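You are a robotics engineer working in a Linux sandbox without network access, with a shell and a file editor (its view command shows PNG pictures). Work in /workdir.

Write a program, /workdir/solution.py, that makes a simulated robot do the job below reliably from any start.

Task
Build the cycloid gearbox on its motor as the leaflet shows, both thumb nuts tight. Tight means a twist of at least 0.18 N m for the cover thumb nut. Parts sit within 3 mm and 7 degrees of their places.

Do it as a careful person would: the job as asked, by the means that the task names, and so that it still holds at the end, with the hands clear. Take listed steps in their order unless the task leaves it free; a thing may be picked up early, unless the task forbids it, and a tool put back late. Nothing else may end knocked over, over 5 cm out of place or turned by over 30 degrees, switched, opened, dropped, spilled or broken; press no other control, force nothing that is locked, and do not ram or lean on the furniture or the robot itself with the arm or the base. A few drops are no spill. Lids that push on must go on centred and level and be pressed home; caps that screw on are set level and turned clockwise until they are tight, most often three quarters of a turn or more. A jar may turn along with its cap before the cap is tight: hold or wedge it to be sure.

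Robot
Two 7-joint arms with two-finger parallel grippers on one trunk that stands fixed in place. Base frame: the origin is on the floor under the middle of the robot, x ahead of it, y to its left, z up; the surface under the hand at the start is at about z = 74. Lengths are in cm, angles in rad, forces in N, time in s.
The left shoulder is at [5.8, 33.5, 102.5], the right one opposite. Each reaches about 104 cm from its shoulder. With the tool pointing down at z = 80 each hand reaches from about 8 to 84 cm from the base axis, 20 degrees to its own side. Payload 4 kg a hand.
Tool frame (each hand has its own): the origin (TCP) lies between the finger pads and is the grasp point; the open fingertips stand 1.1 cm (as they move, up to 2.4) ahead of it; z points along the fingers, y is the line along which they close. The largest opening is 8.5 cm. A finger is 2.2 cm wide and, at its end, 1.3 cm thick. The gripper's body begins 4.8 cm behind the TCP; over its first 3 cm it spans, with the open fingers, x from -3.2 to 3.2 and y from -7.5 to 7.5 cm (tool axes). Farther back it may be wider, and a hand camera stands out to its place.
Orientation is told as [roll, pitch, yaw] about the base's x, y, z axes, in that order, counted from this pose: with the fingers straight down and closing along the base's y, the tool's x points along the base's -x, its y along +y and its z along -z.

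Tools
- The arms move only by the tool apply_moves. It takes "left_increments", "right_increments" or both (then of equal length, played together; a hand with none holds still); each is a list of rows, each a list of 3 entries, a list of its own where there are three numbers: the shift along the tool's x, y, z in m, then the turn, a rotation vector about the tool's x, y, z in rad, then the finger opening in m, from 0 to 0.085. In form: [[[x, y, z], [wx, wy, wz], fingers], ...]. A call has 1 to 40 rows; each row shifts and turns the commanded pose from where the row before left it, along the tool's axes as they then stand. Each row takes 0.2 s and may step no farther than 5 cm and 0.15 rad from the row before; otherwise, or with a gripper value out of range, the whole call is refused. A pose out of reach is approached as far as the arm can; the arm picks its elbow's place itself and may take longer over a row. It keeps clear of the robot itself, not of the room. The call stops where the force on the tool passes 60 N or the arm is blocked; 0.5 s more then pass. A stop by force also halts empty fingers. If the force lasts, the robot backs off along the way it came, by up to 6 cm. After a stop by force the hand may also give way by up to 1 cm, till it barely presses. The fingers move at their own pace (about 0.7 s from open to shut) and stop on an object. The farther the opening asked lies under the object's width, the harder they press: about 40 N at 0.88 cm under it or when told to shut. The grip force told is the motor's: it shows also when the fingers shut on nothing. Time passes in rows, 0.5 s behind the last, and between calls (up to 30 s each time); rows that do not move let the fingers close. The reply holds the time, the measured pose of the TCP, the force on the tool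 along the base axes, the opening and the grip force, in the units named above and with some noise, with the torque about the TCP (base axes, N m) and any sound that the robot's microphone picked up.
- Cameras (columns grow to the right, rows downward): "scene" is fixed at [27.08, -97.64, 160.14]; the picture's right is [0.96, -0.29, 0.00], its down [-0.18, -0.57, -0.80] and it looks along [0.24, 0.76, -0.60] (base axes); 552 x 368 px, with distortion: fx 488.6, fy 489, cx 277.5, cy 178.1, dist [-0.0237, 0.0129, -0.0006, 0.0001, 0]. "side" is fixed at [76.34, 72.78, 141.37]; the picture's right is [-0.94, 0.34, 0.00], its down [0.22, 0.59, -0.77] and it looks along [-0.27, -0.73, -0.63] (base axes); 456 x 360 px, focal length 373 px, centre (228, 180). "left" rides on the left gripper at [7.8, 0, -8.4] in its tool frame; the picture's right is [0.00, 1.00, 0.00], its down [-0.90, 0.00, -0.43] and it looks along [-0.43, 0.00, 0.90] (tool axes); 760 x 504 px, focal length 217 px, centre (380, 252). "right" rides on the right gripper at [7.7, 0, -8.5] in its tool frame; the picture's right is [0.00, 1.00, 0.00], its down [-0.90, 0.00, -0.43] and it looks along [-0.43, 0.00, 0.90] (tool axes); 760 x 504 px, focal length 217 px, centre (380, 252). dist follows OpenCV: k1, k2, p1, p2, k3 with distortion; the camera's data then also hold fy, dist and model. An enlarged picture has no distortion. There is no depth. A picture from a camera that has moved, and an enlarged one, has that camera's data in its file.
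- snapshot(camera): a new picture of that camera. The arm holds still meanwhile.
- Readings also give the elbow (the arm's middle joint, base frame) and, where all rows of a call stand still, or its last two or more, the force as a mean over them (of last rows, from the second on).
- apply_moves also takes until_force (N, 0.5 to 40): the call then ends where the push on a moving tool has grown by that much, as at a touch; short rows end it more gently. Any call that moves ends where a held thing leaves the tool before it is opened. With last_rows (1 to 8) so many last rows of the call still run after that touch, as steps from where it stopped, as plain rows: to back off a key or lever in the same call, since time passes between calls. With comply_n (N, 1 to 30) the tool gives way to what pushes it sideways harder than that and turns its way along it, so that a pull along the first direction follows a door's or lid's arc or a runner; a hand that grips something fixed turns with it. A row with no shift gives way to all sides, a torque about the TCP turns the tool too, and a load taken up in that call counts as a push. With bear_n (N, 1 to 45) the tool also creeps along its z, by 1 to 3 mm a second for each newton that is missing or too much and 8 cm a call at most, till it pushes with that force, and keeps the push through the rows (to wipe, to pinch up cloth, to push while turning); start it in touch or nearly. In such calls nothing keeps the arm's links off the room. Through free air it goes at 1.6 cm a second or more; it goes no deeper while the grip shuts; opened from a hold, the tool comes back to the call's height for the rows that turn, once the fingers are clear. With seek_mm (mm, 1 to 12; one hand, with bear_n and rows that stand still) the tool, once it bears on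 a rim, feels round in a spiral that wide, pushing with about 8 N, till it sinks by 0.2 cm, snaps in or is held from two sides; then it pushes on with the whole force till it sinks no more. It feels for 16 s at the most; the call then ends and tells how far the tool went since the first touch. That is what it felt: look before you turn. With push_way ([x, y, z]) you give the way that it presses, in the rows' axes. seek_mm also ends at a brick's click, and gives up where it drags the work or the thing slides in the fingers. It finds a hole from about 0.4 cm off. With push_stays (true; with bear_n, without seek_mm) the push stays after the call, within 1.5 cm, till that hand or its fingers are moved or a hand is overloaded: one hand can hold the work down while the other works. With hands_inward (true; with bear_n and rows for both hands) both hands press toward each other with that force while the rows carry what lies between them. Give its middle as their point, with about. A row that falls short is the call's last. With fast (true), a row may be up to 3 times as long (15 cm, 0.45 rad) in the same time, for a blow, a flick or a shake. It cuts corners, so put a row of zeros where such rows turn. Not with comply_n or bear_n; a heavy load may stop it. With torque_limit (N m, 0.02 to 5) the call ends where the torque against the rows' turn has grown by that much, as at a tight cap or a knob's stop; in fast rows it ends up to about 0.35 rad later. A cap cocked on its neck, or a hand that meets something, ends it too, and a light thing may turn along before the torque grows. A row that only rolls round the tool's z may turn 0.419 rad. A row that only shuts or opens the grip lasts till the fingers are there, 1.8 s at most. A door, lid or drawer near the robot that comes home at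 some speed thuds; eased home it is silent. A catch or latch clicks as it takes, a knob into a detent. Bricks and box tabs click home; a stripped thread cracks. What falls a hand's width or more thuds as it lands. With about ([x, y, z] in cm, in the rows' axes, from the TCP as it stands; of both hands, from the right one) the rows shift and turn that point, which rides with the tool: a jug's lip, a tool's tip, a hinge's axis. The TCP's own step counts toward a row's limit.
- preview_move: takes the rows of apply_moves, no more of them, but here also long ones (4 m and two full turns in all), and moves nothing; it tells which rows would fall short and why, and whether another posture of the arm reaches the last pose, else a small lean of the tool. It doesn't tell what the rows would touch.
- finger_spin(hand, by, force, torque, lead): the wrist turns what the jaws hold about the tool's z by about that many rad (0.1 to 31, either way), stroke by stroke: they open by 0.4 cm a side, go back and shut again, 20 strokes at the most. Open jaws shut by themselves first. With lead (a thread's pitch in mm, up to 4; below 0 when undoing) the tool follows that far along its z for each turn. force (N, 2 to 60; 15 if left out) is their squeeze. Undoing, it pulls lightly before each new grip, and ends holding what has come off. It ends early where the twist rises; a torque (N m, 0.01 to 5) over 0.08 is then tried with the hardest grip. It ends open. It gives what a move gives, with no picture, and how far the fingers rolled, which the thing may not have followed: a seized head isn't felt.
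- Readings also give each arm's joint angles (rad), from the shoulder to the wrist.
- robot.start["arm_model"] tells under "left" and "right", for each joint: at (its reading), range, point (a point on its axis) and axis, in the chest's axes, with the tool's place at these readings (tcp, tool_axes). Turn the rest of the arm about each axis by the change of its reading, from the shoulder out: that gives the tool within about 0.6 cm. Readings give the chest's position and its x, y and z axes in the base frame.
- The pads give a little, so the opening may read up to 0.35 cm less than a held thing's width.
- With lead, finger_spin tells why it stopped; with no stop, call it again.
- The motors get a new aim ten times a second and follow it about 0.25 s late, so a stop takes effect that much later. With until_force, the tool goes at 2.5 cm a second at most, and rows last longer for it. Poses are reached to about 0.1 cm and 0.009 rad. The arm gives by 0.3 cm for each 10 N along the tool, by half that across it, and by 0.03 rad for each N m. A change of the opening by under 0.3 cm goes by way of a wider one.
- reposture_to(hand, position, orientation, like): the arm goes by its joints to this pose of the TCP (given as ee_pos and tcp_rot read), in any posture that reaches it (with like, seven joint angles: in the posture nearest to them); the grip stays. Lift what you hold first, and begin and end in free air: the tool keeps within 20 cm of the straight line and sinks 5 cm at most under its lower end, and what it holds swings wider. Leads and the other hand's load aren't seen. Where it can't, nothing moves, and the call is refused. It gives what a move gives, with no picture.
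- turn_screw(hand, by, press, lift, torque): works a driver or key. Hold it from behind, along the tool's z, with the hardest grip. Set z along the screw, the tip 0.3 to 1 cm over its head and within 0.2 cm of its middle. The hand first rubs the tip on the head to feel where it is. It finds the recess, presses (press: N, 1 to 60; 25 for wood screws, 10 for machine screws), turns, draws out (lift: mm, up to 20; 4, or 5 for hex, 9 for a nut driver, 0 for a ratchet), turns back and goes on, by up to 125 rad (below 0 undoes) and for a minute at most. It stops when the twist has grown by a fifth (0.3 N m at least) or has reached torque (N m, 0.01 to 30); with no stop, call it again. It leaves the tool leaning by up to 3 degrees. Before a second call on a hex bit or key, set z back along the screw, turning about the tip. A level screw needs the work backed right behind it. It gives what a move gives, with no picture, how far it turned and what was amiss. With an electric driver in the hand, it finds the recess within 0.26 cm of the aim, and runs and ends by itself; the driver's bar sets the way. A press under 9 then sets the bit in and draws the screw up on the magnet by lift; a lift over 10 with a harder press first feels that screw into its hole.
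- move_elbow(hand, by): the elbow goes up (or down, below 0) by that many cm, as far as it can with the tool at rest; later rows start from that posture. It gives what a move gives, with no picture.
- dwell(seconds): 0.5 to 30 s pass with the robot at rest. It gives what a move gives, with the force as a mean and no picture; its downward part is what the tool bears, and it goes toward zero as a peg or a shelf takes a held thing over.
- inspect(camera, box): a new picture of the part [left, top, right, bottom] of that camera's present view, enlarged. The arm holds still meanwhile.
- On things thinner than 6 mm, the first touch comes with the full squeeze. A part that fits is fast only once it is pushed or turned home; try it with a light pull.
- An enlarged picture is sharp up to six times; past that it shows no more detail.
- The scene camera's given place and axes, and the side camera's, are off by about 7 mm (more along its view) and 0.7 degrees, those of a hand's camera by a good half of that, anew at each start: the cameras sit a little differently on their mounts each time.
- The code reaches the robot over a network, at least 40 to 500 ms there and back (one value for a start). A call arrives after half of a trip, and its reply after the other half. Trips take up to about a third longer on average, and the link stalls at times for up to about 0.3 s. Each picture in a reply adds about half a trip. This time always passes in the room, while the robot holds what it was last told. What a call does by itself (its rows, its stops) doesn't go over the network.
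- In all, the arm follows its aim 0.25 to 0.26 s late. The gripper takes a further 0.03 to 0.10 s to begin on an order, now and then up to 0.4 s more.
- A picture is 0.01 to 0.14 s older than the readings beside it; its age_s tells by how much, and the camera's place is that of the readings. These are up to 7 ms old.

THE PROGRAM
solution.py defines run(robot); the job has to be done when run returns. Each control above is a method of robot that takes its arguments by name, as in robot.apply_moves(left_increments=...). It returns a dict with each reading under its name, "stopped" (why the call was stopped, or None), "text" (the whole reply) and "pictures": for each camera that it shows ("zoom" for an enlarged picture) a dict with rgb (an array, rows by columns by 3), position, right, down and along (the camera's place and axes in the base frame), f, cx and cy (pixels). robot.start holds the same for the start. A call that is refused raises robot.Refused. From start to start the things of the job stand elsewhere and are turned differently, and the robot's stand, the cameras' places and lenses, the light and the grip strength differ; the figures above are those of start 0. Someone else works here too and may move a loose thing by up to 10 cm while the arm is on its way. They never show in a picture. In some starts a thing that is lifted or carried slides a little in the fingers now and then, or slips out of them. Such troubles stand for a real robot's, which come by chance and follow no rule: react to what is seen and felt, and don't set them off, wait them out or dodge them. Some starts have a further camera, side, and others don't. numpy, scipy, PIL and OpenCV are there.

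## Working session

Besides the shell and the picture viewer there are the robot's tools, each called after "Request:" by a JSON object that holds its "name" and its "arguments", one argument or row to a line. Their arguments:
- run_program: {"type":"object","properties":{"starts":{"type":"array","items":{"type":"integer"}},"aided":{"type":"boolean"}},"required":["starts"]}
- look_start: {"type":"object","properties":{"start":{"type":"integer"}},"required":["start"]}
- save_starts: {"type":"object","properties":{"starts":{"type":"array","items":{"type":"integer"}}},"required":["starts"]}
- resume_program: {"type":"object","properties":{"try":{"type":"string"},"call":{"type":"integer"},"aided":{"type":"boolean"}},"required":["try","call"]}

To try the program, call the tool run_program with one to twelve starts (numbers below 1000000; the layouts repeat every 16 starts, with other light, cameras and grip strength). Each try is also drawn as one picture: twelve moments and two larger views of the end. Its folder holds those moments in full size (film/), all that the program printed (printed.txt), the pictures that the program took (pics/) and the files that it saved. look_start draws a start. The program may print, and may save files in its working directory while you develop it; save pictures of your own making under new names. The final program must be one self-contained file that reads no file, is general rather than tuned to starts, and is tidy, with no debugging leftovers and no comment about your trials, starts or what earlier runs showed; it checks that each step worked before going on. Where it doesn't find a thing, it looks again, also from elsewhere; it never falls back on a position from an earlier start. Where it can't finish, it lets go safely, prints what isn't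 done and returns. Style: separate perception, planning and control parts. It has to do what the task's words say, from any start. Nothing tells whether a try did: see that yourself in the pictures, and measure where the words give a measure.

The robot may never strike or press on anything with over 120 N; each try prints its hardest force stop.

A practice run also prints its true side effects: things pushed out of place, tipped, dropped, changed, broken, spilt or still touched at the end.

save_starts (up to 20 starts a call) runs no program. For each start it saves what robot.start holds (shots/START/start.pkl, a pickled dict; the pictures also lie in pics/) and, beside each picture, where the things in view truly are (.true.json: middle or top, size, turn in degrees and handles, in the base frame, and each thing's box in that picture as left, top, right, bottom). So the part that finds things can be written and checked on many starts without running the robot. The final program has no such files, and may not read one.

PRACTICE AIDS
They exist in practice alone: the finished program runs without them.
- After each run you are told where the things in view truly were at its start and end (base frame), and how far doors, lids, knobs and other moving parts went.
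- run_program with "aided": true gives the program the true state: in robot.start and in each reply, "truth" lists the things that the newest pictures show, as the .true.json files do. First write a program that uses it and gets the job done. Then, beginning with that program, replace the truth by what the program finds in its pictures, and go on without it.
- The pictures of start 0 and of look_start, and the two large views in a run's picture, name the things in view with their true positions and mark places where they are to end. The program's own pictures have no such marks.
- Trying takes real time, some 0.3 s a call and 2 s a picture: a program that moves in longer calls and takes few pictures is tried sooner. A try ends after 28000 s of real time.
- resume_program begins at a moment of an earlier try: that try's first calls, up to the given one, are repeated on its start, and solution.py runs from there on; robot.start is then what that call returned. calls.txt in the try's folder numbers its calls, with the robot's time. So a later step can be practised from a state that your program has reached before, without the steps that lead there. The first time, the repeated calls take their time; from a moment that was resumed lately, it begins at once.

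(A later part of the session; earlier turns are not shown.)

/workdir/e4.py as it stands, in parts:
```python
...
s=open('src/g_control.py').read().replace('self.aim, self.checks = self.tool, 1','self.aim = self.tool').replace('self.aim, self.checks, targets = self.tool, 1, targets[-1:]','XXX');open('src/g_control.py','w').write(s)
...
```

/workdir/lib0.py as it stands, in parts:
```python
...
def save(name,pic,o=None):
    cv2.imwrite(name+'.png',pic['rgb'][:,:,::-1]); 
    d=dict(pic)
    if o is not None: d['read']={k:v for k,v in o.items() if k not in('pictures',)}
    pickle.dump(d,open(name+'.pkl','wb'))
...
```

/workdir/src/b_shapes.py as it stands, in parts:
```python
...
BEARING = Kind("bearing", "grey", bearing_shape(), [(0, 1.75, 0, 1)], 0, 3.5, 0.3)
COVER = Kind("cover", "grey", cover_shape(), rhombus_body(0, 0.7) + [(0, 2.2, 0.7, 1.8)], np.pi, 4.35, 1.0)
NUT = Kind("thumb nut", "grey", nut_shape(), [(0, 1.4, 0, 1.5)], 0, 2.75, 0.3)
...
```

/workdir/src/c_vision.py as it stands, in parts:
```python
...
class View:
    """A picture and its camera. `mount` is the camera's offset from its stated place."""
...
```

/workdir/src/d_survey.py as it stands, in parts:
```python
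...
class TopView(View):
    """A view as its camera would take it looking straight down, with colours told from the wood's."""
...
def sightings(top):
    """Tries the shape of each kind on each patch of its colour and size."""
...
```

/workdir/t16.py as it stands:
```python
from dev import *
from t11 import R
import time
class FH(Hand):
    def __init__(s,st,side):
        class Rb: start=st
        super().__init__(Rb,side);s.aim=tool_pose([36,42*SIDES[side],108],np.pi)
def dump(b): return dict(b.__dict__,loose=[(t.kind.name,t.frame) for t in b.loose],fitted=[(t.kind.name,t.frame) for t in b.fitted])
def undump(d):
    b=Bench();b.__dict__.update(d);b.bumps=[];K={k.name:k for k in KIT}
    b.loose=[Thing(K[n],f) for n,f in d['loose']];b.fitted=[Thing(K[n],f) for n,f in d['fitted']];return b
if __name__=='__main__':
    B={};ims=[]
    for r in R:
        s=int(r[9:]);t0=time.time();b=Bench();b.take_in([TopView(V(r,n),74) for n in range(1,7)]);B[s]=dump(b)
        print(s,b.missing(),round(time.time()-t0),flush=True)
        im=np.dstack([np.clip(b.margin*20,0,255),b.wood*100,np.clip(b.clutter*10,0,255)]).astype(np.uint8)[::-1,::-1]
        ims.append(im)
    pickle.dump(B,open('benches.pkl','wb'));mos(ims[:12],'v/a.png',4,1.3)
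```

View /workdir/m45.png

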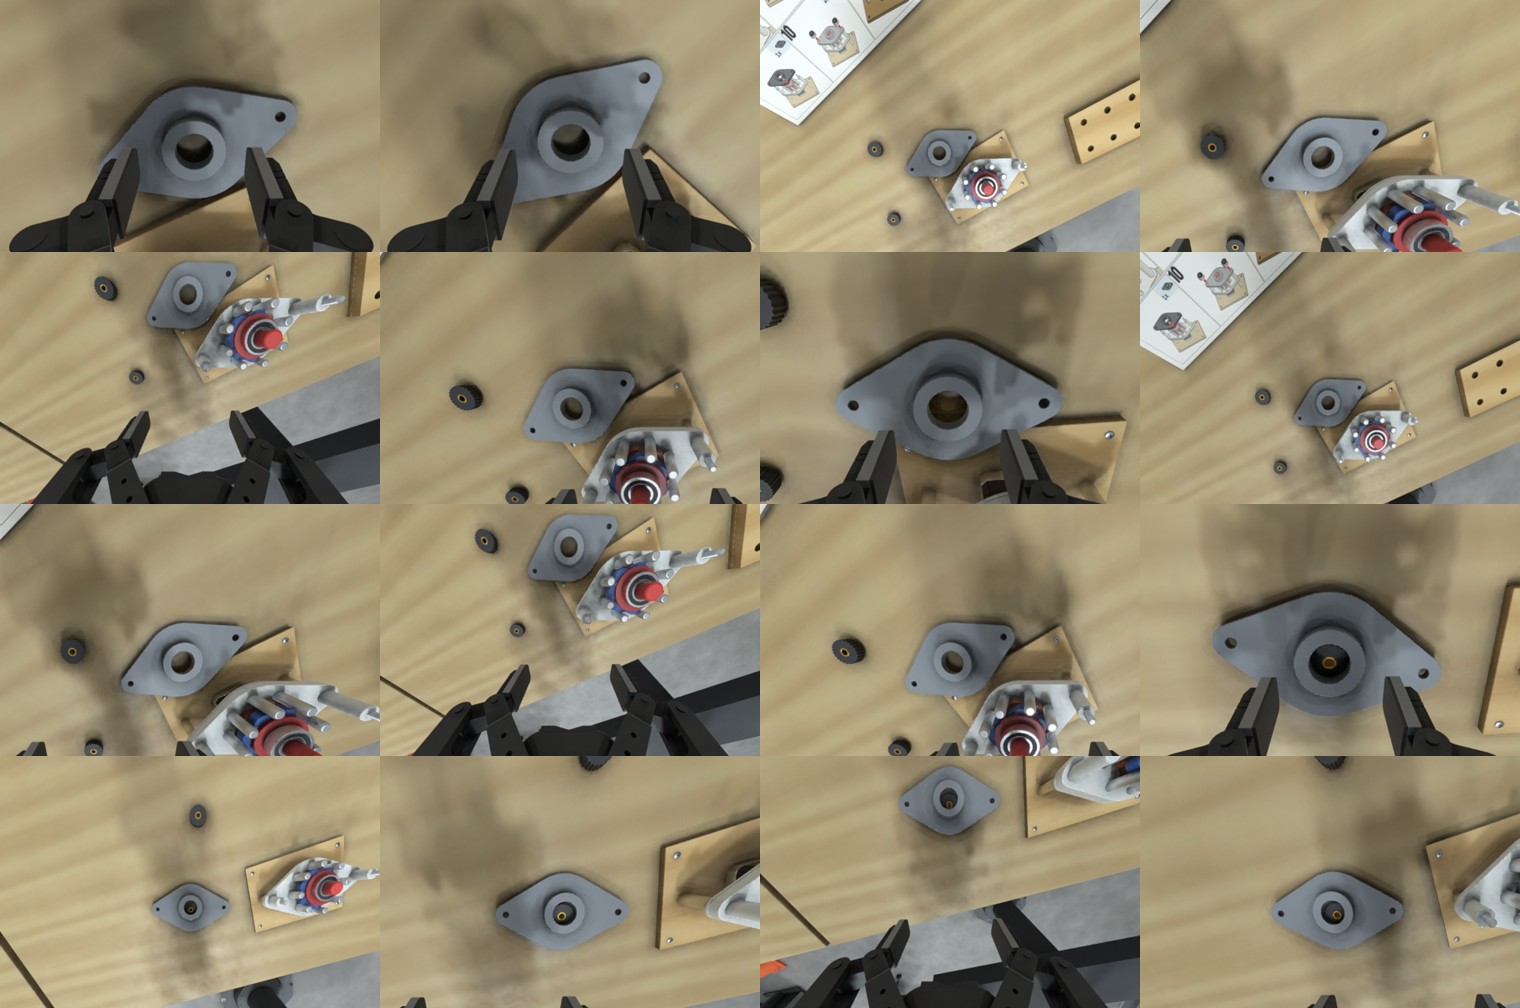

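```bash
cd /workdir && head -40 runs/035_start45/log.txt | grep -v moved | cut -c1-200; cat src/d_survey.py
```

```text
[15] missing []
[31] calib left 8 [ 0.202 -0.271 -0.551 -0.002 -0.008  0.008] [63.408  3.978 80.12 ] 1.5696361757896695 0.5538599422844905
[31] flat -1.5719564778001238
[48] calib right 8 [-0.106 -0.12   0.776 -0.002 -0.004  0.001] [63.478  3.921 80.14 ] -1.5715374560107624 0.451163964713709
[48] flat -1.5715374560107624
[48] == step 0 123
[48] plan left [53.805 -0.15  76.723] -2.85 [ 0. -0.  0.] None
[51] examine 23 yellow cam 0.77 [53.539 -0.619 73.92 ] 163.9
[51] plan left [53.539 -0.619 76.643] 0.42 [-0.  0.  0.] None
[53] examine 24 yellow cam 0.75 [53.657 -0.587 73.92 ] 166.7
[53] plan left [53.657 -0.587 76.643] 0.29 [-0. -0.  0.] None
[56] grip 2.15 25.6 [-0.2 -0.1 -0.4] [ 0.043 -0.013 -0.033]
# ======================================================================================
# Perception: finding the things on the bench
# ======================================================================================

HUES = {"green": (-0.98, -0.2), "yellow": (0.04, -1.0), "orange": (0.92, -0.39), "red": (0.94, 0.35),
        "grey": (-0.47, 0.88)}
CLUTTER_SLOPE = 3.5


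def has_hue(chroma, colour):
    """Against the wood, blue is a vivid grey."""
    colour = colour if colour in HUES else "grey"
    hue = (chroma @ np.array(list(HUES.values()), np.float32).T).argmax(-1)
    return (hue == list(HUES).index(colour)) & (norm(chroma) > (0.115 if colour == "grey" else 0.2))


class TopView(View):
    """A view as its camera would take it looking straight down, with colours told from the wood's."""

    def __init__(self, view, table, grain=0.1, wood_tone=None, span=42):
        size = np.array(view.rgb.shape[1::-1])
        corners = view.on_level(np.array([[0, 0], [1, 0], [0, 1], [1, 1]]) * size, table)[:, :2]
        low, high = np.maximum(corners.min(0), view.eye[:2] - span), np.minimum(corners.max(0), view.eye[:2] + span)
        x, y = np.meshgrid(np.arange(low[0], high[0], grain), np.arange(high[1], low[1], -grain))
        ground = np.dstack([x, y, np.full_like(x, table)])
        pixels = view.project(ground)
        shrink = max(view.cm_per_pixel(ground[len(x) // 2, x.shape[1] // 2]), 1e-3) / grain
        super().__init__(dict(rgb=sample(cv2.GaussianBlur(view.rgb, (0, 0), max(0.1, 0.4 / shrink - 0.3)), pixels),
                              f=(view.eye[2] - table) / grain, cx=(view.eye[0] - low[0]) / grain + 0.5,
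                              cy=(high[1] - view.eye[1]) / grain + 0.5, position=view.eye,
                              right=[1, 0, 0], down=[0, -1, 0], along=[0, 0, -1]))
        self.table, self.grain, self.valid = table, grain, view.shows(pixels)
        self.wood_tone = self.commonest_tone() if wood_tone is None else wood_tone
        self.colours = self.tones - self.wood_tone
        self.wood = self.valid & (norm(self.colours[..., 1:]) < 0.115) & (self.colours[..., 0] > -0.8)

    def commonest_tone(self):
        seen = self.tones[self.valid][::7]
        tone = np.median(seen, 0)
        for _ in range(3):
            tone = np.median(seen[np.argsort(norm((seen - tone)[:, 1:]))[:len(seen) // 2]], 0)
        return tone

    def shows(self, pixels, border=2):
        spots = np.clip(np.round(pixels).astype(int), 0, np.array(self.valid.shape[::-1]) - 1)
        return super().shows(pixels, border) & self.valid[spots[..., 1], spots[..., 0]]

    def patches(self, without=()):
        """Each patch that is not wood, nor one of the things in `without`."""
        patches, chroma, covered = [], self.colours[..., 1:], np.zeros(self.valid.shape, np.uint8)
        for thing in without:
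            pixels = self.project(carry(thing.frame, thing.kind.skin[0]))
            cv2.fillConvexPoly(covered, cv2.convexHull(np.round(pixels).astype(np.int32)), 1)
        free = self.valid & (cv2.dilate(covered, np.ones((9, 9))) == 0)
        for colour in HUES:
            mask = free & has_hue(chroma, colour)
            _, labels, boxes, middles = cv2.connectedComponentsWithStats(mask.astype(np.uint8))
            for label in np.flatnonzero(boxes[1:, 4] * self.grain ** 2 > 0.15) + 1:
                left, top, width, height, area = boxes[label]
                window = np.s_[max(0, top - 9):top + height + 9, max(0, left - 9):left + width + 9]
                inside = (labels[window] == label).astype(np.uint8)
                around = cv2.dilate(inside, np.ones((17, 17))) > cv2.dilate(inside, np.ones((7, 7)))
                vivid = np.percentile(norm(chroma[window][inside > 0]), 80)
                patches.append(Patch("blue" if colour == "grey" and vivid > 0.38 else colour, area * self.grain ** 2,
                                     middles[label], self.grain * max(width, height),
                                     self.wood[window][around].mean() if around.any() else 0.0))
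        return patches

    def tint(self, kind, frame):
        """The share of a part's upper faces that show in its colour."""
        points, normals = kind.skin
        rise = normals @ frame[2, :3]
        chroma = sample(self.colours, self.project(carry(frame, points[rise > rise.max() - 0.15]))[None])[0, :, 1:]
        least, most = {"grey": (0, 0.55), "blue": (0.38, np.inf)}.get(kind.colour, (0, np.inf))
        return np.mean(has_hue(chroma, kind.colour) & (least < norm(chroma)) & (norm(chroma) < most))


Patch = collections.namedtuple("Patch", "colour area middle length wood")
Sighting = collections.namedtuple("Sighting", "score kind frame")
PATCH_AREAS = {YELLOW_CAM: (2.5, 10), GREEN_CAM: (2.5, 10), ORANGE_DISC: (10, 36), BLUE_DISC: (14, 160),
               FLANGE: (12, 45), BEARING: (6, 16), NUT: (3, 11), COVER: (55, 300), HOUSING: (55, 300)}
STRAY_AREAS = {ROLLER: (0.45, 9), **{kind: (least / 3, 1.5 * most) for kind, (least, most) in PATCH_AREAS.items()}}


def sightings(top):
    """Tries the shape of each kind on each patch of its colour and size."""
    found = []
    for patch, (kind, (least, most)) in itertools.product(top.patches(), PATCH_AREAS.items()):
        if patch.colour == kind.colour and least < patch.area < most and patch.wood > 0.25:
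            foot = top.table + (PLATE_HEIGHT if kind is HOUSING else 0)
            middle = top.on_level(patch.middle, foot + kind.shape.middle[2]) - kind.shape.middle
            frames = [upright(middle, yaw) for yaw in kind.yaws(0.3 / kind.radius)]
            radius = 1.2 + max(0.0, patch.length / 2 - 0.7 * kind.radius) * (kind.radius > 2.5)
            found += [Sighting(score, kind, frame) for score, frame in search(top, kind.shape, frames, radius, 0.1)[:1]
                      if score > (0.62 if kind is BEARING else 0.46)]
    return sorted(found, key=lambda sighting: -sighting.score)


def roller_tops(top, height):
    return [top.on_level(patch.middle, height) for patch in top.patches()
            if patch.colour == "grey" and patch.area < 2.0 and patch.wood > 0.6]


def fit_rack(tops, table):
    """The pose of the rack whose slots lie under most of `tops`, and how many slots those are."""
    tops, slots = np.reshape(tops, (-1, 3))[:, :2] @ [1, 1j], RACK_SLOTS[:, :2] @ [1, 1j]
    best = None, 0, 0
    for first, second in itertools.permutations(tops, 2):
        for one, other in ((0, 6), (0, 4), (2, 6)):
            spin = (second - first) / (slots[other] - slots[one])
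            if abs(abs(spin) - 1) < 0.08:
                gaps = np.abs((slots - slots[one])[:, None] * spin + first - tops)
                near = gaps.min(1) < 0.8
                merit = near.sum() - 0.1 * gaps.min(1)[near].sum()
                if merit > best[2]:
                    best = (slots[near], tops[gaps.argmin(1)[near]]), near.sum(), merit
    if best[0] is None:
        return None, 0
    model, seen = best[0]
    yaw = np.angle(np.sum((seen - seen.mean()) * np.conj(model - model.mean())))
    middle = seen.mean() - model.mean() * np.exp(1j * yaw)
    return upright([middle.real, middle.imag, table], yaw), best[1]


def attitudes(kind):
    """Shapes by which a part is told, each with rotations that cover the ways in which it may have come to lie."""
    spins = [0.0] if kind.rests else kind.yaws(0.13)
    rotations = [turn(lean * axis) @ turn(spin * UP) for lean in np.arange(0, kind.most_lean + 0.01, TAU / 32)
                 for axis in ring(1.0, max(1, round(32 * np.sin(lean)))) for spin in spins]
    return [(kind.tumbled, rotations)] + [(kind.shape, [np.eye(3)])] * (kind is ROLLER)


def guess_poses(tops, kind, middle, places):
    """For each attitude of a part, the score and the pose at the best of `places` for its middle."""
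    extent, radius = middle + ring(max(kind.radius, kind.height), 8), np.abs(places - middle).max() + 2.0
    sliders = [Slider(top, top.project(extent), top.grain, radius, top.grain) for top in tops]
    for shape, rotations in attitudes(kind):
        rise = shape.middle - kind.tumbled.middle
        cells = [slider.cells(top.project(places + rise) - top.project(middle + rise))
                 for top, slider in zip(tops, sliders)]
        for rotation in rotations:
            frame = pose(middle - rotation @ kind.tumbled.middle, rotation)
            outlines = [Outline(top, shape, frame) for top in tops]
            total = sum((slider.scores(outline) / max(len(outline.points), 8))[cell]
                        for slider, outline, cell in zip(sliders, outlines, cells))
            yield total.max(), shape, shifted(frame, places[total.argmax()] - middle)


def locate(views, wood_tone, kind, middle, radius, room):
    """The score and the pose of a part that lies any way up, about `middle` and where `room` has space for it.

    A pose in which it rests flat is preferred, and one that accounts for more edges."""
    def credit(frame):
        core = carry(frame, np.outer((0.5 if lean_of(frame) < 0.01 else 0.1, 0.5, 0.9), kind.height * UP))
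        return room.could_hold(kind, core[None])[0] * min(1.0, 2 * np.mean([top.tint(kind, frame) for top in tops]))

    def rated(shape, frame, handicap):
        strengths = np.concatenate([edge_strengths(top, shape, frame) for top in tops])
        score = credit(frame) * strengths.mean()
        return (score - handicap) * len(strengths) ** 0.25, score, frame

    grain = max(0.08, kind.radius / 30)
    across, upward = np.arange(-radius, radius, grain), np.arange(-2.4, 2.5, 2 * grain)
    places = middle + np.stack(np.meshgrid(across, across, upward), -1).reshape(-1, 3)
    places = places[room.could_hold(kind, places[:, None])]
    tops, fits = [TopView(view, middle[2], grain, wood_tone) for view in views], [(0.0, 0.0, None)]
    guesses = guess_poses(tops, kind, middle, places) if len(places) else []
    for _, shape, frame in sorted(guesses, key=lambda guess: -guess[0] * credit(guess[2]))[:10]:
        free = shape is kind.tumbled
        frame = refine(views, shape, frame, np.repeat([0.4, 0.15 * free], 3), (0.25, 0.12, 0.06))[0]
        fits += [rated(shape, frame, 0.08)] if free else []
        fits += [rated(shape, refine(views, shape, flat, (0.3, 0.3, 0, 0, 0, 0.1), (0.12, 0.06))[0], 0.0)
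                 for flat in room.rests_near(kind, frame)]
    return max(fits, key=lambda fit: fit[0])[1:]


class Thing:
    def __init__(self, kind, frame):
        self.kind, self.frame = kind, frame


class Bench:
    """What is known of the bench: the housing, the rack, the loose things and the bare wood."""

    CELL = 0.5
    GRID = np.dstack(np.meshgrid(np.arange(30, 115, CELL), np.arange(-75, 75, CELL), indexing="ij"))

    def __init__(self):
        self.table = TABLE_HEIGHT
        self.housing = self.rack = None
        self.loose, self.fitted, self.bumps = [], [], []
        self.wood = np.zeros(self.GRID.shape[:2], bool)
        self.clutter = np.zeros(self.GRID.shape[:2], np.float32)
        self.margin = np.zeros(self.GRID.shape[:2], np.float32)

    def take_in(self, tops, but=None):
        """Updates the bench from wide views, for all kinds `but` one."""
        found = sorted((sighting for top in tops for sighting in sightings(top) if sighting.kind is not but),
                       key=lambda sighting: -sighting.score)
        if self.housing is None:
            self.housing = next((sighting.frame for sighting in found if sighting.kind is HOUSING), None)
        if self.rack is None:
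            self.find_rack(tops)
        ground = np.dstack([self.GRID, np.full(self.GRID.shape[:2], self.table)])
        for top in tops:
            pixels = top.project(ground)
            self.wood |= top.shows(pixels) & (sample(top.wood.astype(np.float32), pixels) > 0.99)
        seen = []
        for _, kind, frame in found:
            distinct = all(distance(frame, thing.frame) > kind.radius + 0.5 for thing in seen if thing.kind is kind)
            room = KIT.count(kind) - sum(thing.kind is kind for thing in seen + self.fitted)
            if distinct and room > 0 and (self.housing is None or distance(frame, self.housing) > 5.0):
                seen.append(self.note(kind, frame, seen))
        self.map_surroundings()

    def map_surroundings(self):
        """Works out `margin`, the way to the nearest edge of the wood, and `clutter`, the height that
        foreign things on the bench are taken to have."""
        for thing in self.loose + [Thing(HOUSING, self.housing)] * (self.housing is not None):
            self.wood |= norm(self.GRID - thing.frame[:2, 3]) < thing.kind.radius + 1.0
        _, labels, boxes, _ = cv2.connectedComponentsWithStats((~self.wood).astype(np.uint8), connectivity=4)
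        foreign = ~self.wood & (boxes[:, 2:4].max(1) * self.CELL > 12)[labels]
        bare = cv2.morphologyEx((~foreign).astype(np.uint8), cv2.MORPH_OPEN, np.ones((23, 23)))
        _, labels, boxes, _ = cv2.connectedComponentsWithStats(bare, connectivity=4)
        bare[(boxes[:, 4] * self.CELL ** 2 < 300)[labels]] = 0
        self.margin = self.CELL * cv2.distanceTransform(bare, cv2.DIST_L2, 5)
        if bare.any():
            bench = cv2.fillConvexPoly(np.zeros_like(bare), cv2.convexHull(cv2.findNonZero(bare)), 1)
            depth = self.CELL * cv2.distanceTransform(1 - bare, cv2.DIST_L2, 5)
            self.clutter = CLUTTER_SLOPE * np.maximum(depth - self.CELL, 0) * bench

    def note(self, kind, frame, taken):
        """Files a sighting under the thing that it shows, which may be a new one."""
        others = [thing for thing in self.loose if thing.kind is kind and thing not in taken]
        thing = min(others, key=lambda other: distance(other.frame, frame), default=None)
        unknown = KIT.count(kind) - sum(other.kind is kind for other in self.loose + self.fitted)
        if thing is None or (unknown > 0 and distance(thing.frame, frame) > 3.0):
            thing = Thing(kind, frame)
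            self.loose.append(thing)
        thing.frame = frame
        return thing

    def find_rack(self, tops):
        level = self.table + RACK_FLOOR + ROLLER_LENGTH
        rack, count = max((fit_rack(roller_tops(top, level), self.table) for top in tops), key=lambda fit: fit[1])
        if count >= 6:
            self.rack = rack
            self.loose += [Thing(ROLLER, rack @ pose(slot)) for slot in RACK_SLOTS]

    def things(self, without=None):
        """All that is known to be there, with its pose in the base frame."""
        things = [thing for thing in self.loose if thing is not without]
        things += [Thing(thing.kind, self.housing @ thing.frame) for thing in self.fitted if thing is not without]
        return things + [Thing(HOUSING, self.housing)] * (self.housing is not None)

    def loosen(self, count):
        """Counts the parts last fitted as loose things that lie on the housing."""
        for thing in [self.fitted.pop() for _ in range(count)]:
            self.loose.append(Thing(thing.kind, self.housing @ thing.frame))

    def neighbour_of(self, thing):
        """The loose thing that crowds `thing` most, if any does."""
        def gap(other):
            return norm(carry(other.frame, other.kind.skin[0]) - carry(thing.frame, thing.kind.tumbled.middle)).min()

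        return min((other for other in self.loose if other is not thing and gap(other) < 5.0), key=gap, default=None)

    def floor_of(self, thing):
        """The height on which a thing stands upright, on the bench or in the rack; None if it does not."""
        racked = thing.kind is ROLLER and distance(thing.frame, self.rack) < 8
        floors = self.table + np.array([0, RACK_FLOOR * racked])
        gaps = np.abs(thing.frame[2, 3] - floors)
        return floors[gaps.argmin()] if gaps.min() < 0.35 and lean_of(thing.frame) < 0.08 else None

    def strays(self, top, kind):
        """Where a wide view shows patches of the kind's colour that no known thing accounts for."""
        least, most = STRAY_AREAS[kind]
        places = []
        for patch in top.patches([thing for thing in self.things() if thing.kind.colour == kind.colour]):
            if patch.colour == kind.colour and least < patch.area < most:
                low, high = (top.on_level(patch.middle, self.table + z) for z in (2.3, PLATE_HEIGHT + 2.5))
                if patch.wood > 0.25 and self.lookup(self.margin, low[None]) > 1:
                    places.append(low)
                if kind.colour != "grey" and norm((high - self.housing[:3, 3])[:2]) < 8:
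                    places.append(high)
        return places

    def hiding_places(self):
        """Where a part is hard to tell from afar: on the housing, around its foot and on the rack."""
        return [*carry(self.housing, [(x, 0, 2.5) for x in (0, -4.5, 4.5)]),
                *carry(self.housing, [(x, y, 2.5 - PLATE_HEIGHT) for x in (-6, 0, 6) for y in (-5.5, 5.5)]),
                *carry(self.rack, [(x, 0, 2.5) for x in (0, -6, 6)])]

    def lookup(self, layer, points):
        """What one of the maps holds under points."""
        cells = np.moveaxis((points[..., :2] - self.GRID[0, 0]) / self.CELL, -1, 0)
        return map_coordinates(layer, cells, order=1, mode="nearest")

    def missing(self):
        """The names of what has not been seen."""
        known = collections.Counter(thing.kind for thing in self.loose + self.fitted)
        return [kind.name for kind in collections.Counter(KIT) - known] + [HOUSING.name] * (self.housing is None)
```

```bash
cd /workdir && cat dbg.py probe.py; python3 -c "
from PIL import Image
import glob
fs=sorted(glob.glob('runs/035_start45/pics/*_zoom.png'))[:6]
print([f[-12:] for f in fs])
W,H=507,336
im=Image.new('RGB',(W*3,H*2))
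for i,f in enumerate(fs):
    im.paste(Image.open(f).resize((W,H)),((i%3)*W,(i//3)*H))
im.save('m45.png')
"
```

```text
import pickle, time as _time
_N=[0]
_pic=Hand.picture
def _picture(self,middle,zoom):
    v=_pic(self,middle,zoom);_N[0]+=1
    import sys
    who=[];f=sys._getframe(1)
    while f and len(who)<4:
        if f.f_code.co_name not in('look','_picture'): who.append(f.f_code.co_name)
        f=f.f_back
    v.n=_N[0]
    ok,buf=cv2.imencode('.png',v.rgb)
    c=v.stated
    pickle.dump(dict(png=buf,f=v.focal,cx=v.centre[0]+.5,cy=v.centre[1]+.5,position=c[:3,3],right=c[:3,0],down=c[:3,1],along=c[:3,2],mount=self.mount,tool=v.tool,opening=self.opening,side=self.side,who=who,housing=self.housing,clock=self.reply['clock']),open('v%03d.pkl'%_N[0],'wb'))
    return v
Hand.picture=_picture
np.set_printoptions(suppress=True,precision=3,linewidth=160)
_C=[0]
_LOG=open('log.txt','w')
def log(*a):
    print(f'[{_C[0]}]',*a,file=_LOG,flush=True)
class Counted:
    def __init__(s,r): s._r=r;s.start=r.start;s.Refused=r.Refused
    def __getattr__(s,n):
        f=getattr(s._r,n)
        def g(**k):
            _C[0]+=1;r=f(**k)
            if n=='inspect': _T[:]=[r.get('truth',[])]
            if 'truth' in r and _C[0]>55:
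                t=[x for x in truth_of(r,('cam','disc'))]
                if t and t!=_L[0]: _L[0]=t;log('      truth',n,t)
            if n not in('inspect',):
                open('replies.txt','a').write(f"[{_C[0]}] {n} {({a:(b if 'incr' not in a else len(b)) for a,b in k.items()})}\n{r['text']}\n")
            return r
        return g
_T=[[]];_L=[None]
def _things():
    t=_T[0];return t.get('things',[]) if isinstance(t,dict) else t
def dbg_held(hand,found):
    k=hand.held.kind;mid=carry(found,[0,0,k.height/2])
    c=[x for x in _things() if norm(np.array(x['centre'])-mid)<1.5 and k.name.split()[0] in x['name']]
    if c: log('      theld',np.round(hand.tool[:3,:3].T@(np.array(c[0]['centre'])-mid),2),'tilt',c[0]['tilt'],round(np.degrees(lean_of(found)),1))
def dbg_all():
    log('      all',[(x['name'][:6],x['centre'],x['yaw'],x['tilt']) for x in _things() if x['tilt']>3 or x['centre'][2]<76.5])
_T0=_time.time()
def dbg_bench(b): return dict(table=b.table,housing=b.housing,rack=b.rack,margin=b.margin.astype(np.float16),clutter=b.clutter.astype(np.float16),loose=[(t.kind.name,t.frame) for t in b.loose],fitted=[(t.kind.name,t.frame) for t in b.fitted])
def dbg_wide(job,tops,kind):
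    log('wide',_N[0],kind.name,[p.round(1) for t in tops for p in job.bench.strays(t,kind)],'true',[(x['centre'],x['tilt'],x['yaw']) for x in _things() if kind.name.split()[0] in x['name'] and not(kind is ROLLER and x['tilt']<3 and x['centre'][2] in(76.9,81.5))])
    pickle.dump(dict(n=_N[0],kind=kind.name,truth=_things(),**dbg_bench(job.bench)),open(f'wide{_N[0]:03d}.pkl','wb'))
def dbg_locate(job,views,kind,middle,radius,score,frame,wood):
    b=job.bench;key=kind.name.split()[-1] if kind not in CAMS+DISCS else kind.name.split()[0]
    mid=None if frame is None else carry(frame,[0,0,kind.height/2])
    c=sorted([x for x in _things() if key in x['name'] and (key!='cover' or 'nut' not in x['name'])],key=lambda x:norm(np.array(x['centre'])-(middle if mid is None else mid)))[:1]
    log('locate',[v.n for v in views],kind.name,'at',middle.round(1),f'{score:.2f}',None if mid is None else (mid.round(2),round(np.degrees(lean_of(frame)))),'true',[(x['centre'],x['tilt']) for x in c])
    pickle.dump(dict(n=[v.n for v in views],kind=kind.name,middle=middle,radius=radius,score=score,frame=frame,truth=_things(),wood=wood,**dbg_bench(b)),open(f'loc{views[0].n:03d}.pkl','wb'))
def truth_of(r,names=('cam','disc')):
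    t=r.get('truth',[]);t=t.get('things',[]) if isinstance(t,dict) else t
    return [(x['name'][:6],x['centre'],x['yaw'],x['tilt']) for x in t if any(n in x['name'] for n in names) and x['centre'][2]>79.5]
_run=run
def run(robot):
    try: _run(Counted(robot))
    except Exception:
        import traceback;log(traceback.format_exc());raise
['006_zoom.png', '008_zoom.png', '011_zoom.png', '013_zoom.png', '017_zoom.png', '019_zoom.png']
```

View /workdir/m45.png

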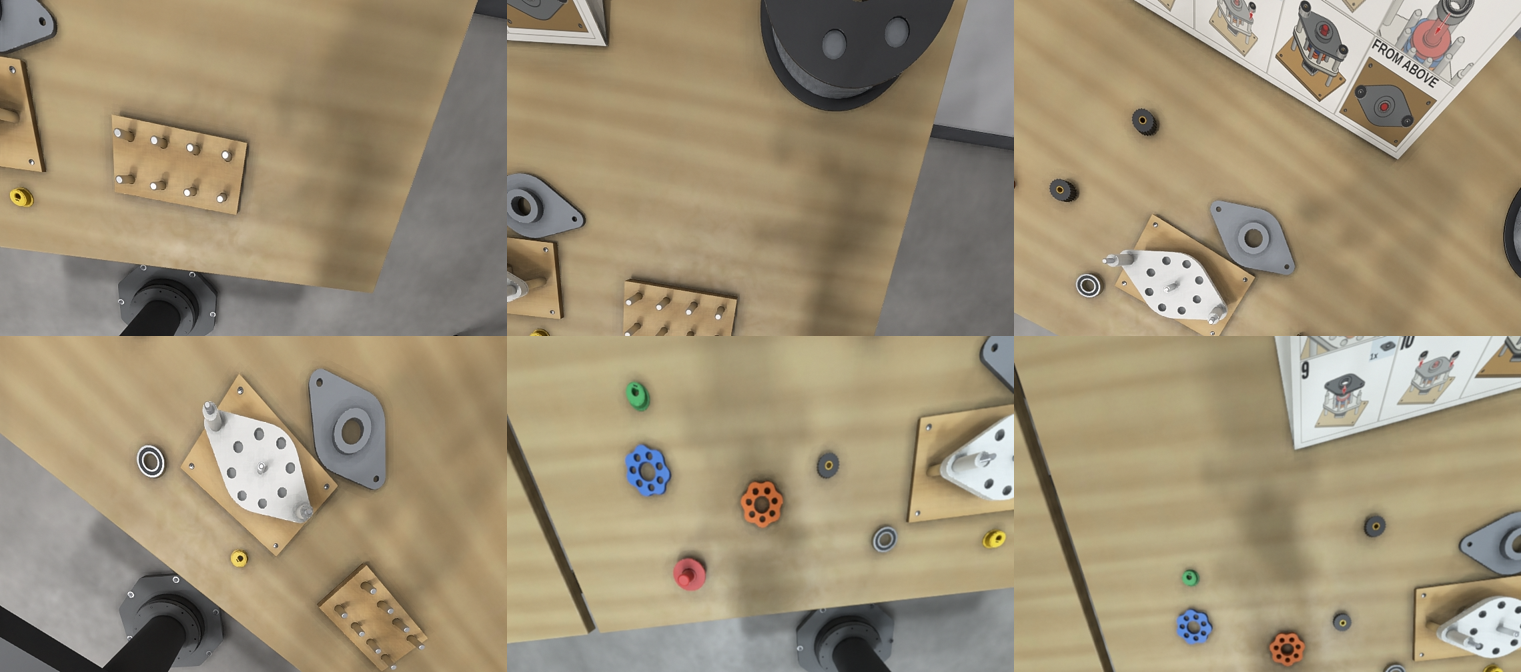

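```bash
cd /workdir && cat t34.py | head -40; cat > t40.py <<'EOF'
import pickle,sys,glob,numpy as np,cv2
src=''.join(open(f).read() for f in sorted(glob.glob('src/[a-h]_*.py')))
exec(src)
def log(*a): pass
np.set_printoptions(suppress=True,precision=2,linewidth=160)
def load(d,n):
    p=pickle.load(open(f'{d}/v{n:03d}.pkl','rb'));p['rgb']=cv2.imdecode(p['png'],-1)
    return View(p,p['mount'],p['tool']),p
if __name__=='__main__':
    d='runs/035_start45'
    for n in (73,78,83):
        w=pickle.load(open(f'{d}/wide{n:03d}.pkl','rb'))
        print(n,[(k,f[:3,3]) for k,f in w['loose']])
    for n in (1,2,3,4,5,6,73,78,83):
        v,p=load(d,n);top=TopView(v,74.0)
        print(n,[(s.kind.name,round(s.score,2),s.frame[:2,3]) for s in sightings(top) if s.kind in(NUT,BEARING,COVER)])
EOF
python3 t40.py
```

```text
from t16 import *
import os
B=load('benches.pkl');K={k.name:k for k in KIT}
def bench_of(d,s):
    b=undump(B[s%16]);b.map_surroundings()
    b.table,b.housing,b.rack=d['table'],d['housing'],d['rack']
    b.loose=[Thing(K.get(n,ROLLER),f) for n,f in d['loose']];b.fitted=[Thing(K[n],f) for n,f in d['fitted']]
    if 'margin' in d: b.margin=d['margin'].astype(np.float32);b.clutter=d['clutter'].astype(np.float32)
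    return b
def relocate(r,n):
    d=load(f'runs/{r}/loc{n:03d}.pkl');s=int(r.split('start')[1]);b=bench_of(d,s);kind=K[d['kind']];views=[V(r,k) for k in d['n']]
    if 'wood' not in d:
        k=1 if views[0].d['side']=='right' else 5;d['wood']=TopView(V(r,k),74).wood_tone
    t0=time.time();sc,f=locate(views,d['wood'],kind,d['middle'],d['radius'],Room(b))
    key=kind.name.split()[-1] if kind not in CAMS+DISCS else kind.name.split()[0]
    mid=d['middle'] if f is None else carry(f,[0,0,kind.height/2])
    c=sorted([x for x in d['truth'] if key in x['name'] and (key!='cover' or 'nut' not in x['name'])],key=lambda x:norm(np.array(x['centre'])-mid))[:1]
    print(r,n,kind.name,f"was {d['score']:.2f} now {sc:.2f}",mid.round(2),None if f is None else round(np.degrees(lean_of(f))),[(x['centre'],x['tilt']) for x in c],f'{time.time()-t0:.0f}s',flush=True)
    return d,views,kind,f,b
if __name__=='__main__':
    r=sys.argv[1]
    for n in [int(x) for x in sys.argv[2:]] or sorted(int(f[-7:-4]) for f in glob.glob(f'runs/{r}/loc*.pkl')): relocate(r,n)
73 [('thumb nut', array([65.65, 24.  , 73.92])), ('thumb nut', array([79.15, 18.64, 73.92]))]
78 [('thumb nut', array([65.63, 24.02, 73.92])), ('thumb nut', array([79.2 , 18.55, 73.92]))]
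83 [('thumb nut', array([65.63, 24.02, 73.92])), ('thumb nut', array([79.11, 18.61, 73.92]))]
1 []
2 [('cover', 0.63, array([74.21, -1.21]))]
3 [('bearing', 0.8, array([55.35, 15.7 ])), ('cover', 0.69, array([74.36, -1.54])), ('thumb nut', 0.56, array([65.68, 24.3 ])), ('thumb nut', 0.52, array([79.51, 18.79]))]
4 [('bearing', 0.81, array([55.74, 15.81])), ('cover', 0.71, array([74.75, -1.41]))]
5 [('bearing', 0.69, array([55.25, 15.81])), ('thumb nut', 0.58, array([65.25, 24.14]))]
6 [('thumb nut', 0.59, array([65.54, 24.  ])), ('thumb nut', 0.53, array([78.9 , 18.83]))]
73 [('cover', 0.68, array([71.9 ,  8.06])), ('thumb nut', 0.57, array([79.12, 18.51])), ('thumb nut', 0.53, array([65.67, 23.98])), ('cover', 0.47, array([61.11,  3.03]))]
78 [('cover', 0.69, array([71.93,  8.06])), ('thumb nut', 0.58, array([65.64, 23.98])), ('thumb nut', 0.5, array([79.18, 18.54]))]
83 [('cover', 0.66, array([65.87, 23.94])), ('thumb nut', 0.6, array([79.09, 18.63]))]
```

```bash
cd /workdir && awk -F'[][]' '$2>=306 && $2<=400' runs/035_start43/log.txt | grep -v "moved" | cut -c1-170; echo ======; awk -F'[][]' '$2>=205 && $2<=262' runs/035_start45/log.txt | grep -v "moved" | cut -c1-170
```

```text
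[309] grip 1.68 29.1 [ 0.4 -0.6 -0.3] [0.008 0.036 0.046]
[312] hold 72 0.75 [-0.042 -0.047 -0.001 -0.    -0.032  0.02 ] 1.64 abs [-0.026 -0.01   6.038]
[314] hold 73 0.76 [-0.022 -0.052 -0.001 -0.006 -0.004  0.199] 1.64 abs [-0.048 -0.061  6.037]
[316]   tap [0. 0.] [0.038 0.002 2.213] [ 0.1 -0.3  0.7] [0.001 0.003 0.001]
[317]   tap [-0.03  0.  ] [0.008 0.022 2.213] [ 0.5 -0.8  1.2] [0.001 0.003 0.001]
[318]   tap [-0.04 -0.01] [-0.002  0.012  2.213] [-0.2 -0.7  0.9] [0.001 0.003 0.001]
[319]   tap [-0.06 -0.01] [-0.032  0.022  2.203] [ 1.1 -0.5  0.5] [0.001 0.003 0.001]
[320]   tap [-0.02 -0.05] [-0.012 -0.068  2.203] [ 0.4 -0.4  0.6] [0.001 0.003 0.001]
[321]   tap [-0.08 -0.01] [-0.052 -0.048  2.203] [0.4 0.8 1.4] [0.001 0.003 0.001]
[322]   tap [ 0.08 -0.03] [ 0.118 -0.018  2.243] [0.4 0.3 0.8] [0.001 0.003 0.001]
[323]   tap [-0.09  0.02] [-0.112  0.072  2.223] [ 0.5 -0.1  0.6] [0.001 0.003 0.001]
[324]   tap [ 0.05 -0.05] [ 0.098 -0.018  2.213] [-0.5 -0.1  1.2] [0.001 0.003 0.001]
[325]   tap [-0.09  0.  ] [-0.052 -0.008  2.243] [1.  0.6 0.1] [0.001 0.003 0.001]
[326]   tap [ 0.05 -0.06] [ 0.058 -0.088  2.213] [-0.3 -0.6  0.1] [0.001 0.003 0.001]
[327]   tap [0.06 0.06] [0.068 0.042 2.223] [-0.7 -0.8  1.5] [0.001 0.003 0.001]
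[328]   tap [-0.11  0.  ] [-0.032 -0.018  2.213] [ 0.1 -0.1  1.2] [0.001 0.003 0.001]
[329]   tap [-0.03  0.08] [-0.022  0.112  2.213] [-0.1  0.   0. ] [0.001 0.003 0.001]
[330]   tap [-0.11  0.  ] [-0.062  0.002  2.193] [0.  0.3 0.4] [0.001 0.003 0.001]
[331]   tap [-0.13 -0.01] [-0.112 -0.048  2.193] [-0.2 -0.3  0.5] [0.001 0.003 0.001]
[332]   tap [ 0.04 -0.04] [ 0.008 -0.018  2.213] [0.  0.1 0.2] [0.001 0.003 0.001]
[333]   tap [-0.13  0.02] [-0.112 -0.028  2.213] [-0.1  0.5 -0.2] [0.001 0.003 0.001]
[334]   tap [0.02 0.08] [0.048 0.092 2.223] [-0.7  0.1  0.4] [0.001 0.003 0.001]
[335]   tap [-0.05  0.07] [-0.012  0.032  2.213] [0.  0.5 0.8] [0.001 0.003 0.001]
[335] TROUBLE the flange does not go in [58.25 -6.03 88.78] 1.64
[338] down [ 0.126 -0.058  0.204] [0.2 0.2 1.3]
[340] plan left [58.626  8.942 79.924] 2.09 [ 0. -0.  0.] None
[342] examine 74 flange 0.72 [58.536  8.892 73.931] 0.0
[342] plan left [58.536  8.892 79.924] 2.09 [ 0.  0. -0.] None
[346] grip 1.71 28.9 [-0.7  0.8  0.5] [-0.016 -0.012  0.026]
[349] hold 75 0.77 [ 0.057  0.018 -0.     0.001  0.018  0.09 ] 1.71 abs [ 0.054 -0.002  6.018]
[351] hold 76 0.76 [ 0.023 -0.034 -0.     0.    -0.006  0.   ] 1.71 abs [ 0.077 -0.037  6.018]
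[355]   tap [0. 0.] [0.02  0.063 0.051] [0.5 0.6 0.6] [ 0.005 -0.001  0.002]
[358] fitted 77 flange 0.75 [-0.129 -0.016  0.4  ] 25.7
[358] == step 13 984
[358] plan right [68.351 -5.21  76.537] -2.97 [ 0. -0.  0.] None
[361] examine 78 bearing 0.88 [68.372 -5.22  73.964] -0.0
[361] plan right [68.372 -5.22  76.537] -2.97 [ 0. -0.  0.] None
[364] grip 3.47 29.3 [0.9 1.  0.3] [-0.012  0.02   0.093]
[367] hold 79 0.79 [-0.07   0.108 -0.     0.     0.    -0.   ] 3.47 abs [-0.062  0.135  2.666]
[371]   tap [-0.016  0.129] [-0.032  0.084 -0.11 ] [-0.2  0.6 -0.1] [-0.004  0.003  0.   ]
[374] fitted 80 bearing 0.84 [-0.02  -0.101  3.05 ] 127.5
[374] == step 14 1031
[374] plan right [ 71.312 -32.7    77.128] -2.77 [ 0. -0.  0.] None
[376] examine 81 cover 0.74 [ 71.287 -32.726  73.964] -58.1
[376] plan right [ 71.287 -32.726  77.128] -2.76 [-0.  0.  0.] None
[380] grip 3.08 0.2 [ 0.9 -0.7  0. ] [-0.057 -0.024  0.012]
[380] TROUBLE the cover did not come between the fingers [ 71.23 -32.75  77.14] 3.08
[384] wide 82 cover [array([ 86.1, -17.1,  76.3]), array([ 68.2, -38. ,  76.3])] true []
[390] locate [83, 84, 85] cover at [ 68.2 -38.   76.3] 0.71 (array([ 67.98, -38.19,  74.86]), 0) true []
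[390] plan right [ 67.983 -38.19   77.128] -2.77 [ 0.  0. -0.] None
[392] examine 86 cover 0.73 [ 67.964 -38.175  73.964] -58.6
[392] plan right [ 67.964 -38.175  77.128] -2.77 [-0.  0.  0.] None
[395] grip 4.33 28.9 [-0.4 -0.5  0.5] [ 0.006 -0.025 -0.038]
[398] hold 87 0.51 [ 0.129  0.069 -0.    -0.     0.    -0.058] 4.22 abs [0.135 0.037 3.125]
======
[205] examine 50 roller 0.71 [ 57.793 -25.441  74.54 ] -0.0
[205] plan right [ 57.793 -25.441  80.69 ] -2.27 [-0.  0.  0.] None
[211] grip 0.98 25.7 [-0.2  0.7 -0.5] [-0.023  0.021 -0.14 ]
[214] hold 51 0.56 [ 0.206  0.097 -0.     0.    -0.    -0.   ] 0.98 abs [0.204 0.128 6.009]
[220]   tap [-0.028  0.028] [0.007 0.075 0.271] [0.5 0.4 1.3] [ 0.008 -0.001  0.005]
[221]   tap [0.047 0.105] [0.047 0.105 0.261] [ 0.7 -0.4  0.3] [ 0.008 -0.001  0.005]
[222]   tap [-0.033  0.045] [0.015 0.076 0.261] [1.  0.1 0.4] [ 0.006 -0.002  0.005]
[223]   tap [-0.043  0.035] [-0.035  0.066  0.271] [ 0.6 -0.2  0.9] [ 0.006 -0.002  0.005]
[224]   tap [-0.013  0.005] [-0.033  0.055  0.271] [-0.2  0.1  0.5] [ 0.008 -0.001  0.005]
[225]   tap [0.007 0.005] [-0.023  0.075  0.271] [-0.6 -0.1  0.5] [ 0.008 -0.001  0.005]
[226]   tap [0.007 0.005] [0.017 0.075 0.271] [ 0.5 -0.4  1. ] [ 0.008 -0.001  0.005]
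[227]   tap [-0.003 -0.005] [0.017 0.035 0.271] [-0.7  0.5 -0.7] [ 0.008 -0.001  0.005]
[228]   tap [0.017 0.155] [0.045 0.126 0.231] [ 0.5 -0.8 -0.4] [ 0.006 -0.002  0.005]
[229]   tap [-0.053 -0.005] [-0.005  0.086  0.251] [ 0.4 -0.8  1.2] [ 0.006 -0.002  0.005]
[230]   tap [-0.053 -0.005] [-0.003  0.055  0.261] [-0.3 -0.2  1.3] [ 0.008 -0.001  0.005]
[231]   tap [-0.053 -0.005] [-0.074  0.024  0.251] [0.6 1.1 0.4] [ 0.008 -0.002  0.004]
[232]   tap [0.097 0.075] [0.123 0.071 0.241] [ 0.2 -0.1  0.8] [ 0.007 -0.     0.005]
[233]   tap [-0.013  0.155] [0.051 0.152 0.261] [ 0.7 -1.   0.3] [ 0.005 -0.001  0.005]
[234]   tap [-0.023 -0.025] [-0.089  0.002  0.271] [1.8 0.  1.6] [ 0.005 -0.001  0.005]
[235]   tap [-0.003 -0.025] [0.003 0.031 0.231] [-0.6 -0.6  0.1] [ 0.007 -0.     0.005]
[236]   tap [-0.023  0.155] [0.063 0.132 0.241] [ 0.5 -0.2 -0.1] [ 0.    -0.003  0.004]
[237]   tap [-0.033  0.145] [0.043 0.132 0.241] [ 0.9 -1.   0. ] [ 0.    -0.003  0.004]
[238]   tap [-0.033  0.145] [0.013 0.122 0.241] [ 1.3 -1.4 -0.2] [ 0.    -0.003  0.004]
[239]   tap [-0.013 -0.035] [-0.017  0.079  0.241] [0.4 0.1 0.5] [ 0.003 -0.004  0.004]
[239] TROUBLE the roller does not go in [60.87  6.27 85.39] 0.98
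[242] down [ 0.125 -0.007  0.251] [ 0.3 -1.   1.1]
[244] plan right [52.625  5.993 80.09 ] -2.27 [ 0. -0.  0.] None
[246] examine 52 roller 0.67 [52.694  5.948 73.94 ] 0.0
[246] plan right [52.694  5.948 80.09 ] -2.27 [ 0. -0.  0.] None
[249] grip 0.99 25.9 [-0.8  0.4  0.9] [ 0.026 -0.038 -0.06 ]
[252] hold 53 0.67 [-0.032  0.165 -0.     0.    -0.001  0.   ] 0.99 abs [-0.032  0.121  6.089]
[258]   tap [-0.028  0.028] [-0.044  0.112  0.96 ] [0.  0.  0.6] [ 0.003 -0.    -0.002]
[259]   tap [-0.028  0.028] [0.036 0.092 0.99 ] [-0.5 -0.7 -0.7] [ 0.003 -0.    -0.002]
[260]   tap [-0.028  0.018] [-0.036  0.003  0.92 ] [ 0.2  0.2 -0.6] [ 0.001 -0.002 -0.002]
[261]   tap [-0.008  0.038] [0.036 0.082 0.99 ] [-0.8  0.3  0.3] [ 0.003 -0.    -0.002]
[262]   tap [-0.028  0.038] [-0.044  0.062  0.97 ] [-0.1 -0.3  0.9] [ 0.003 -0.    -0.002]
```

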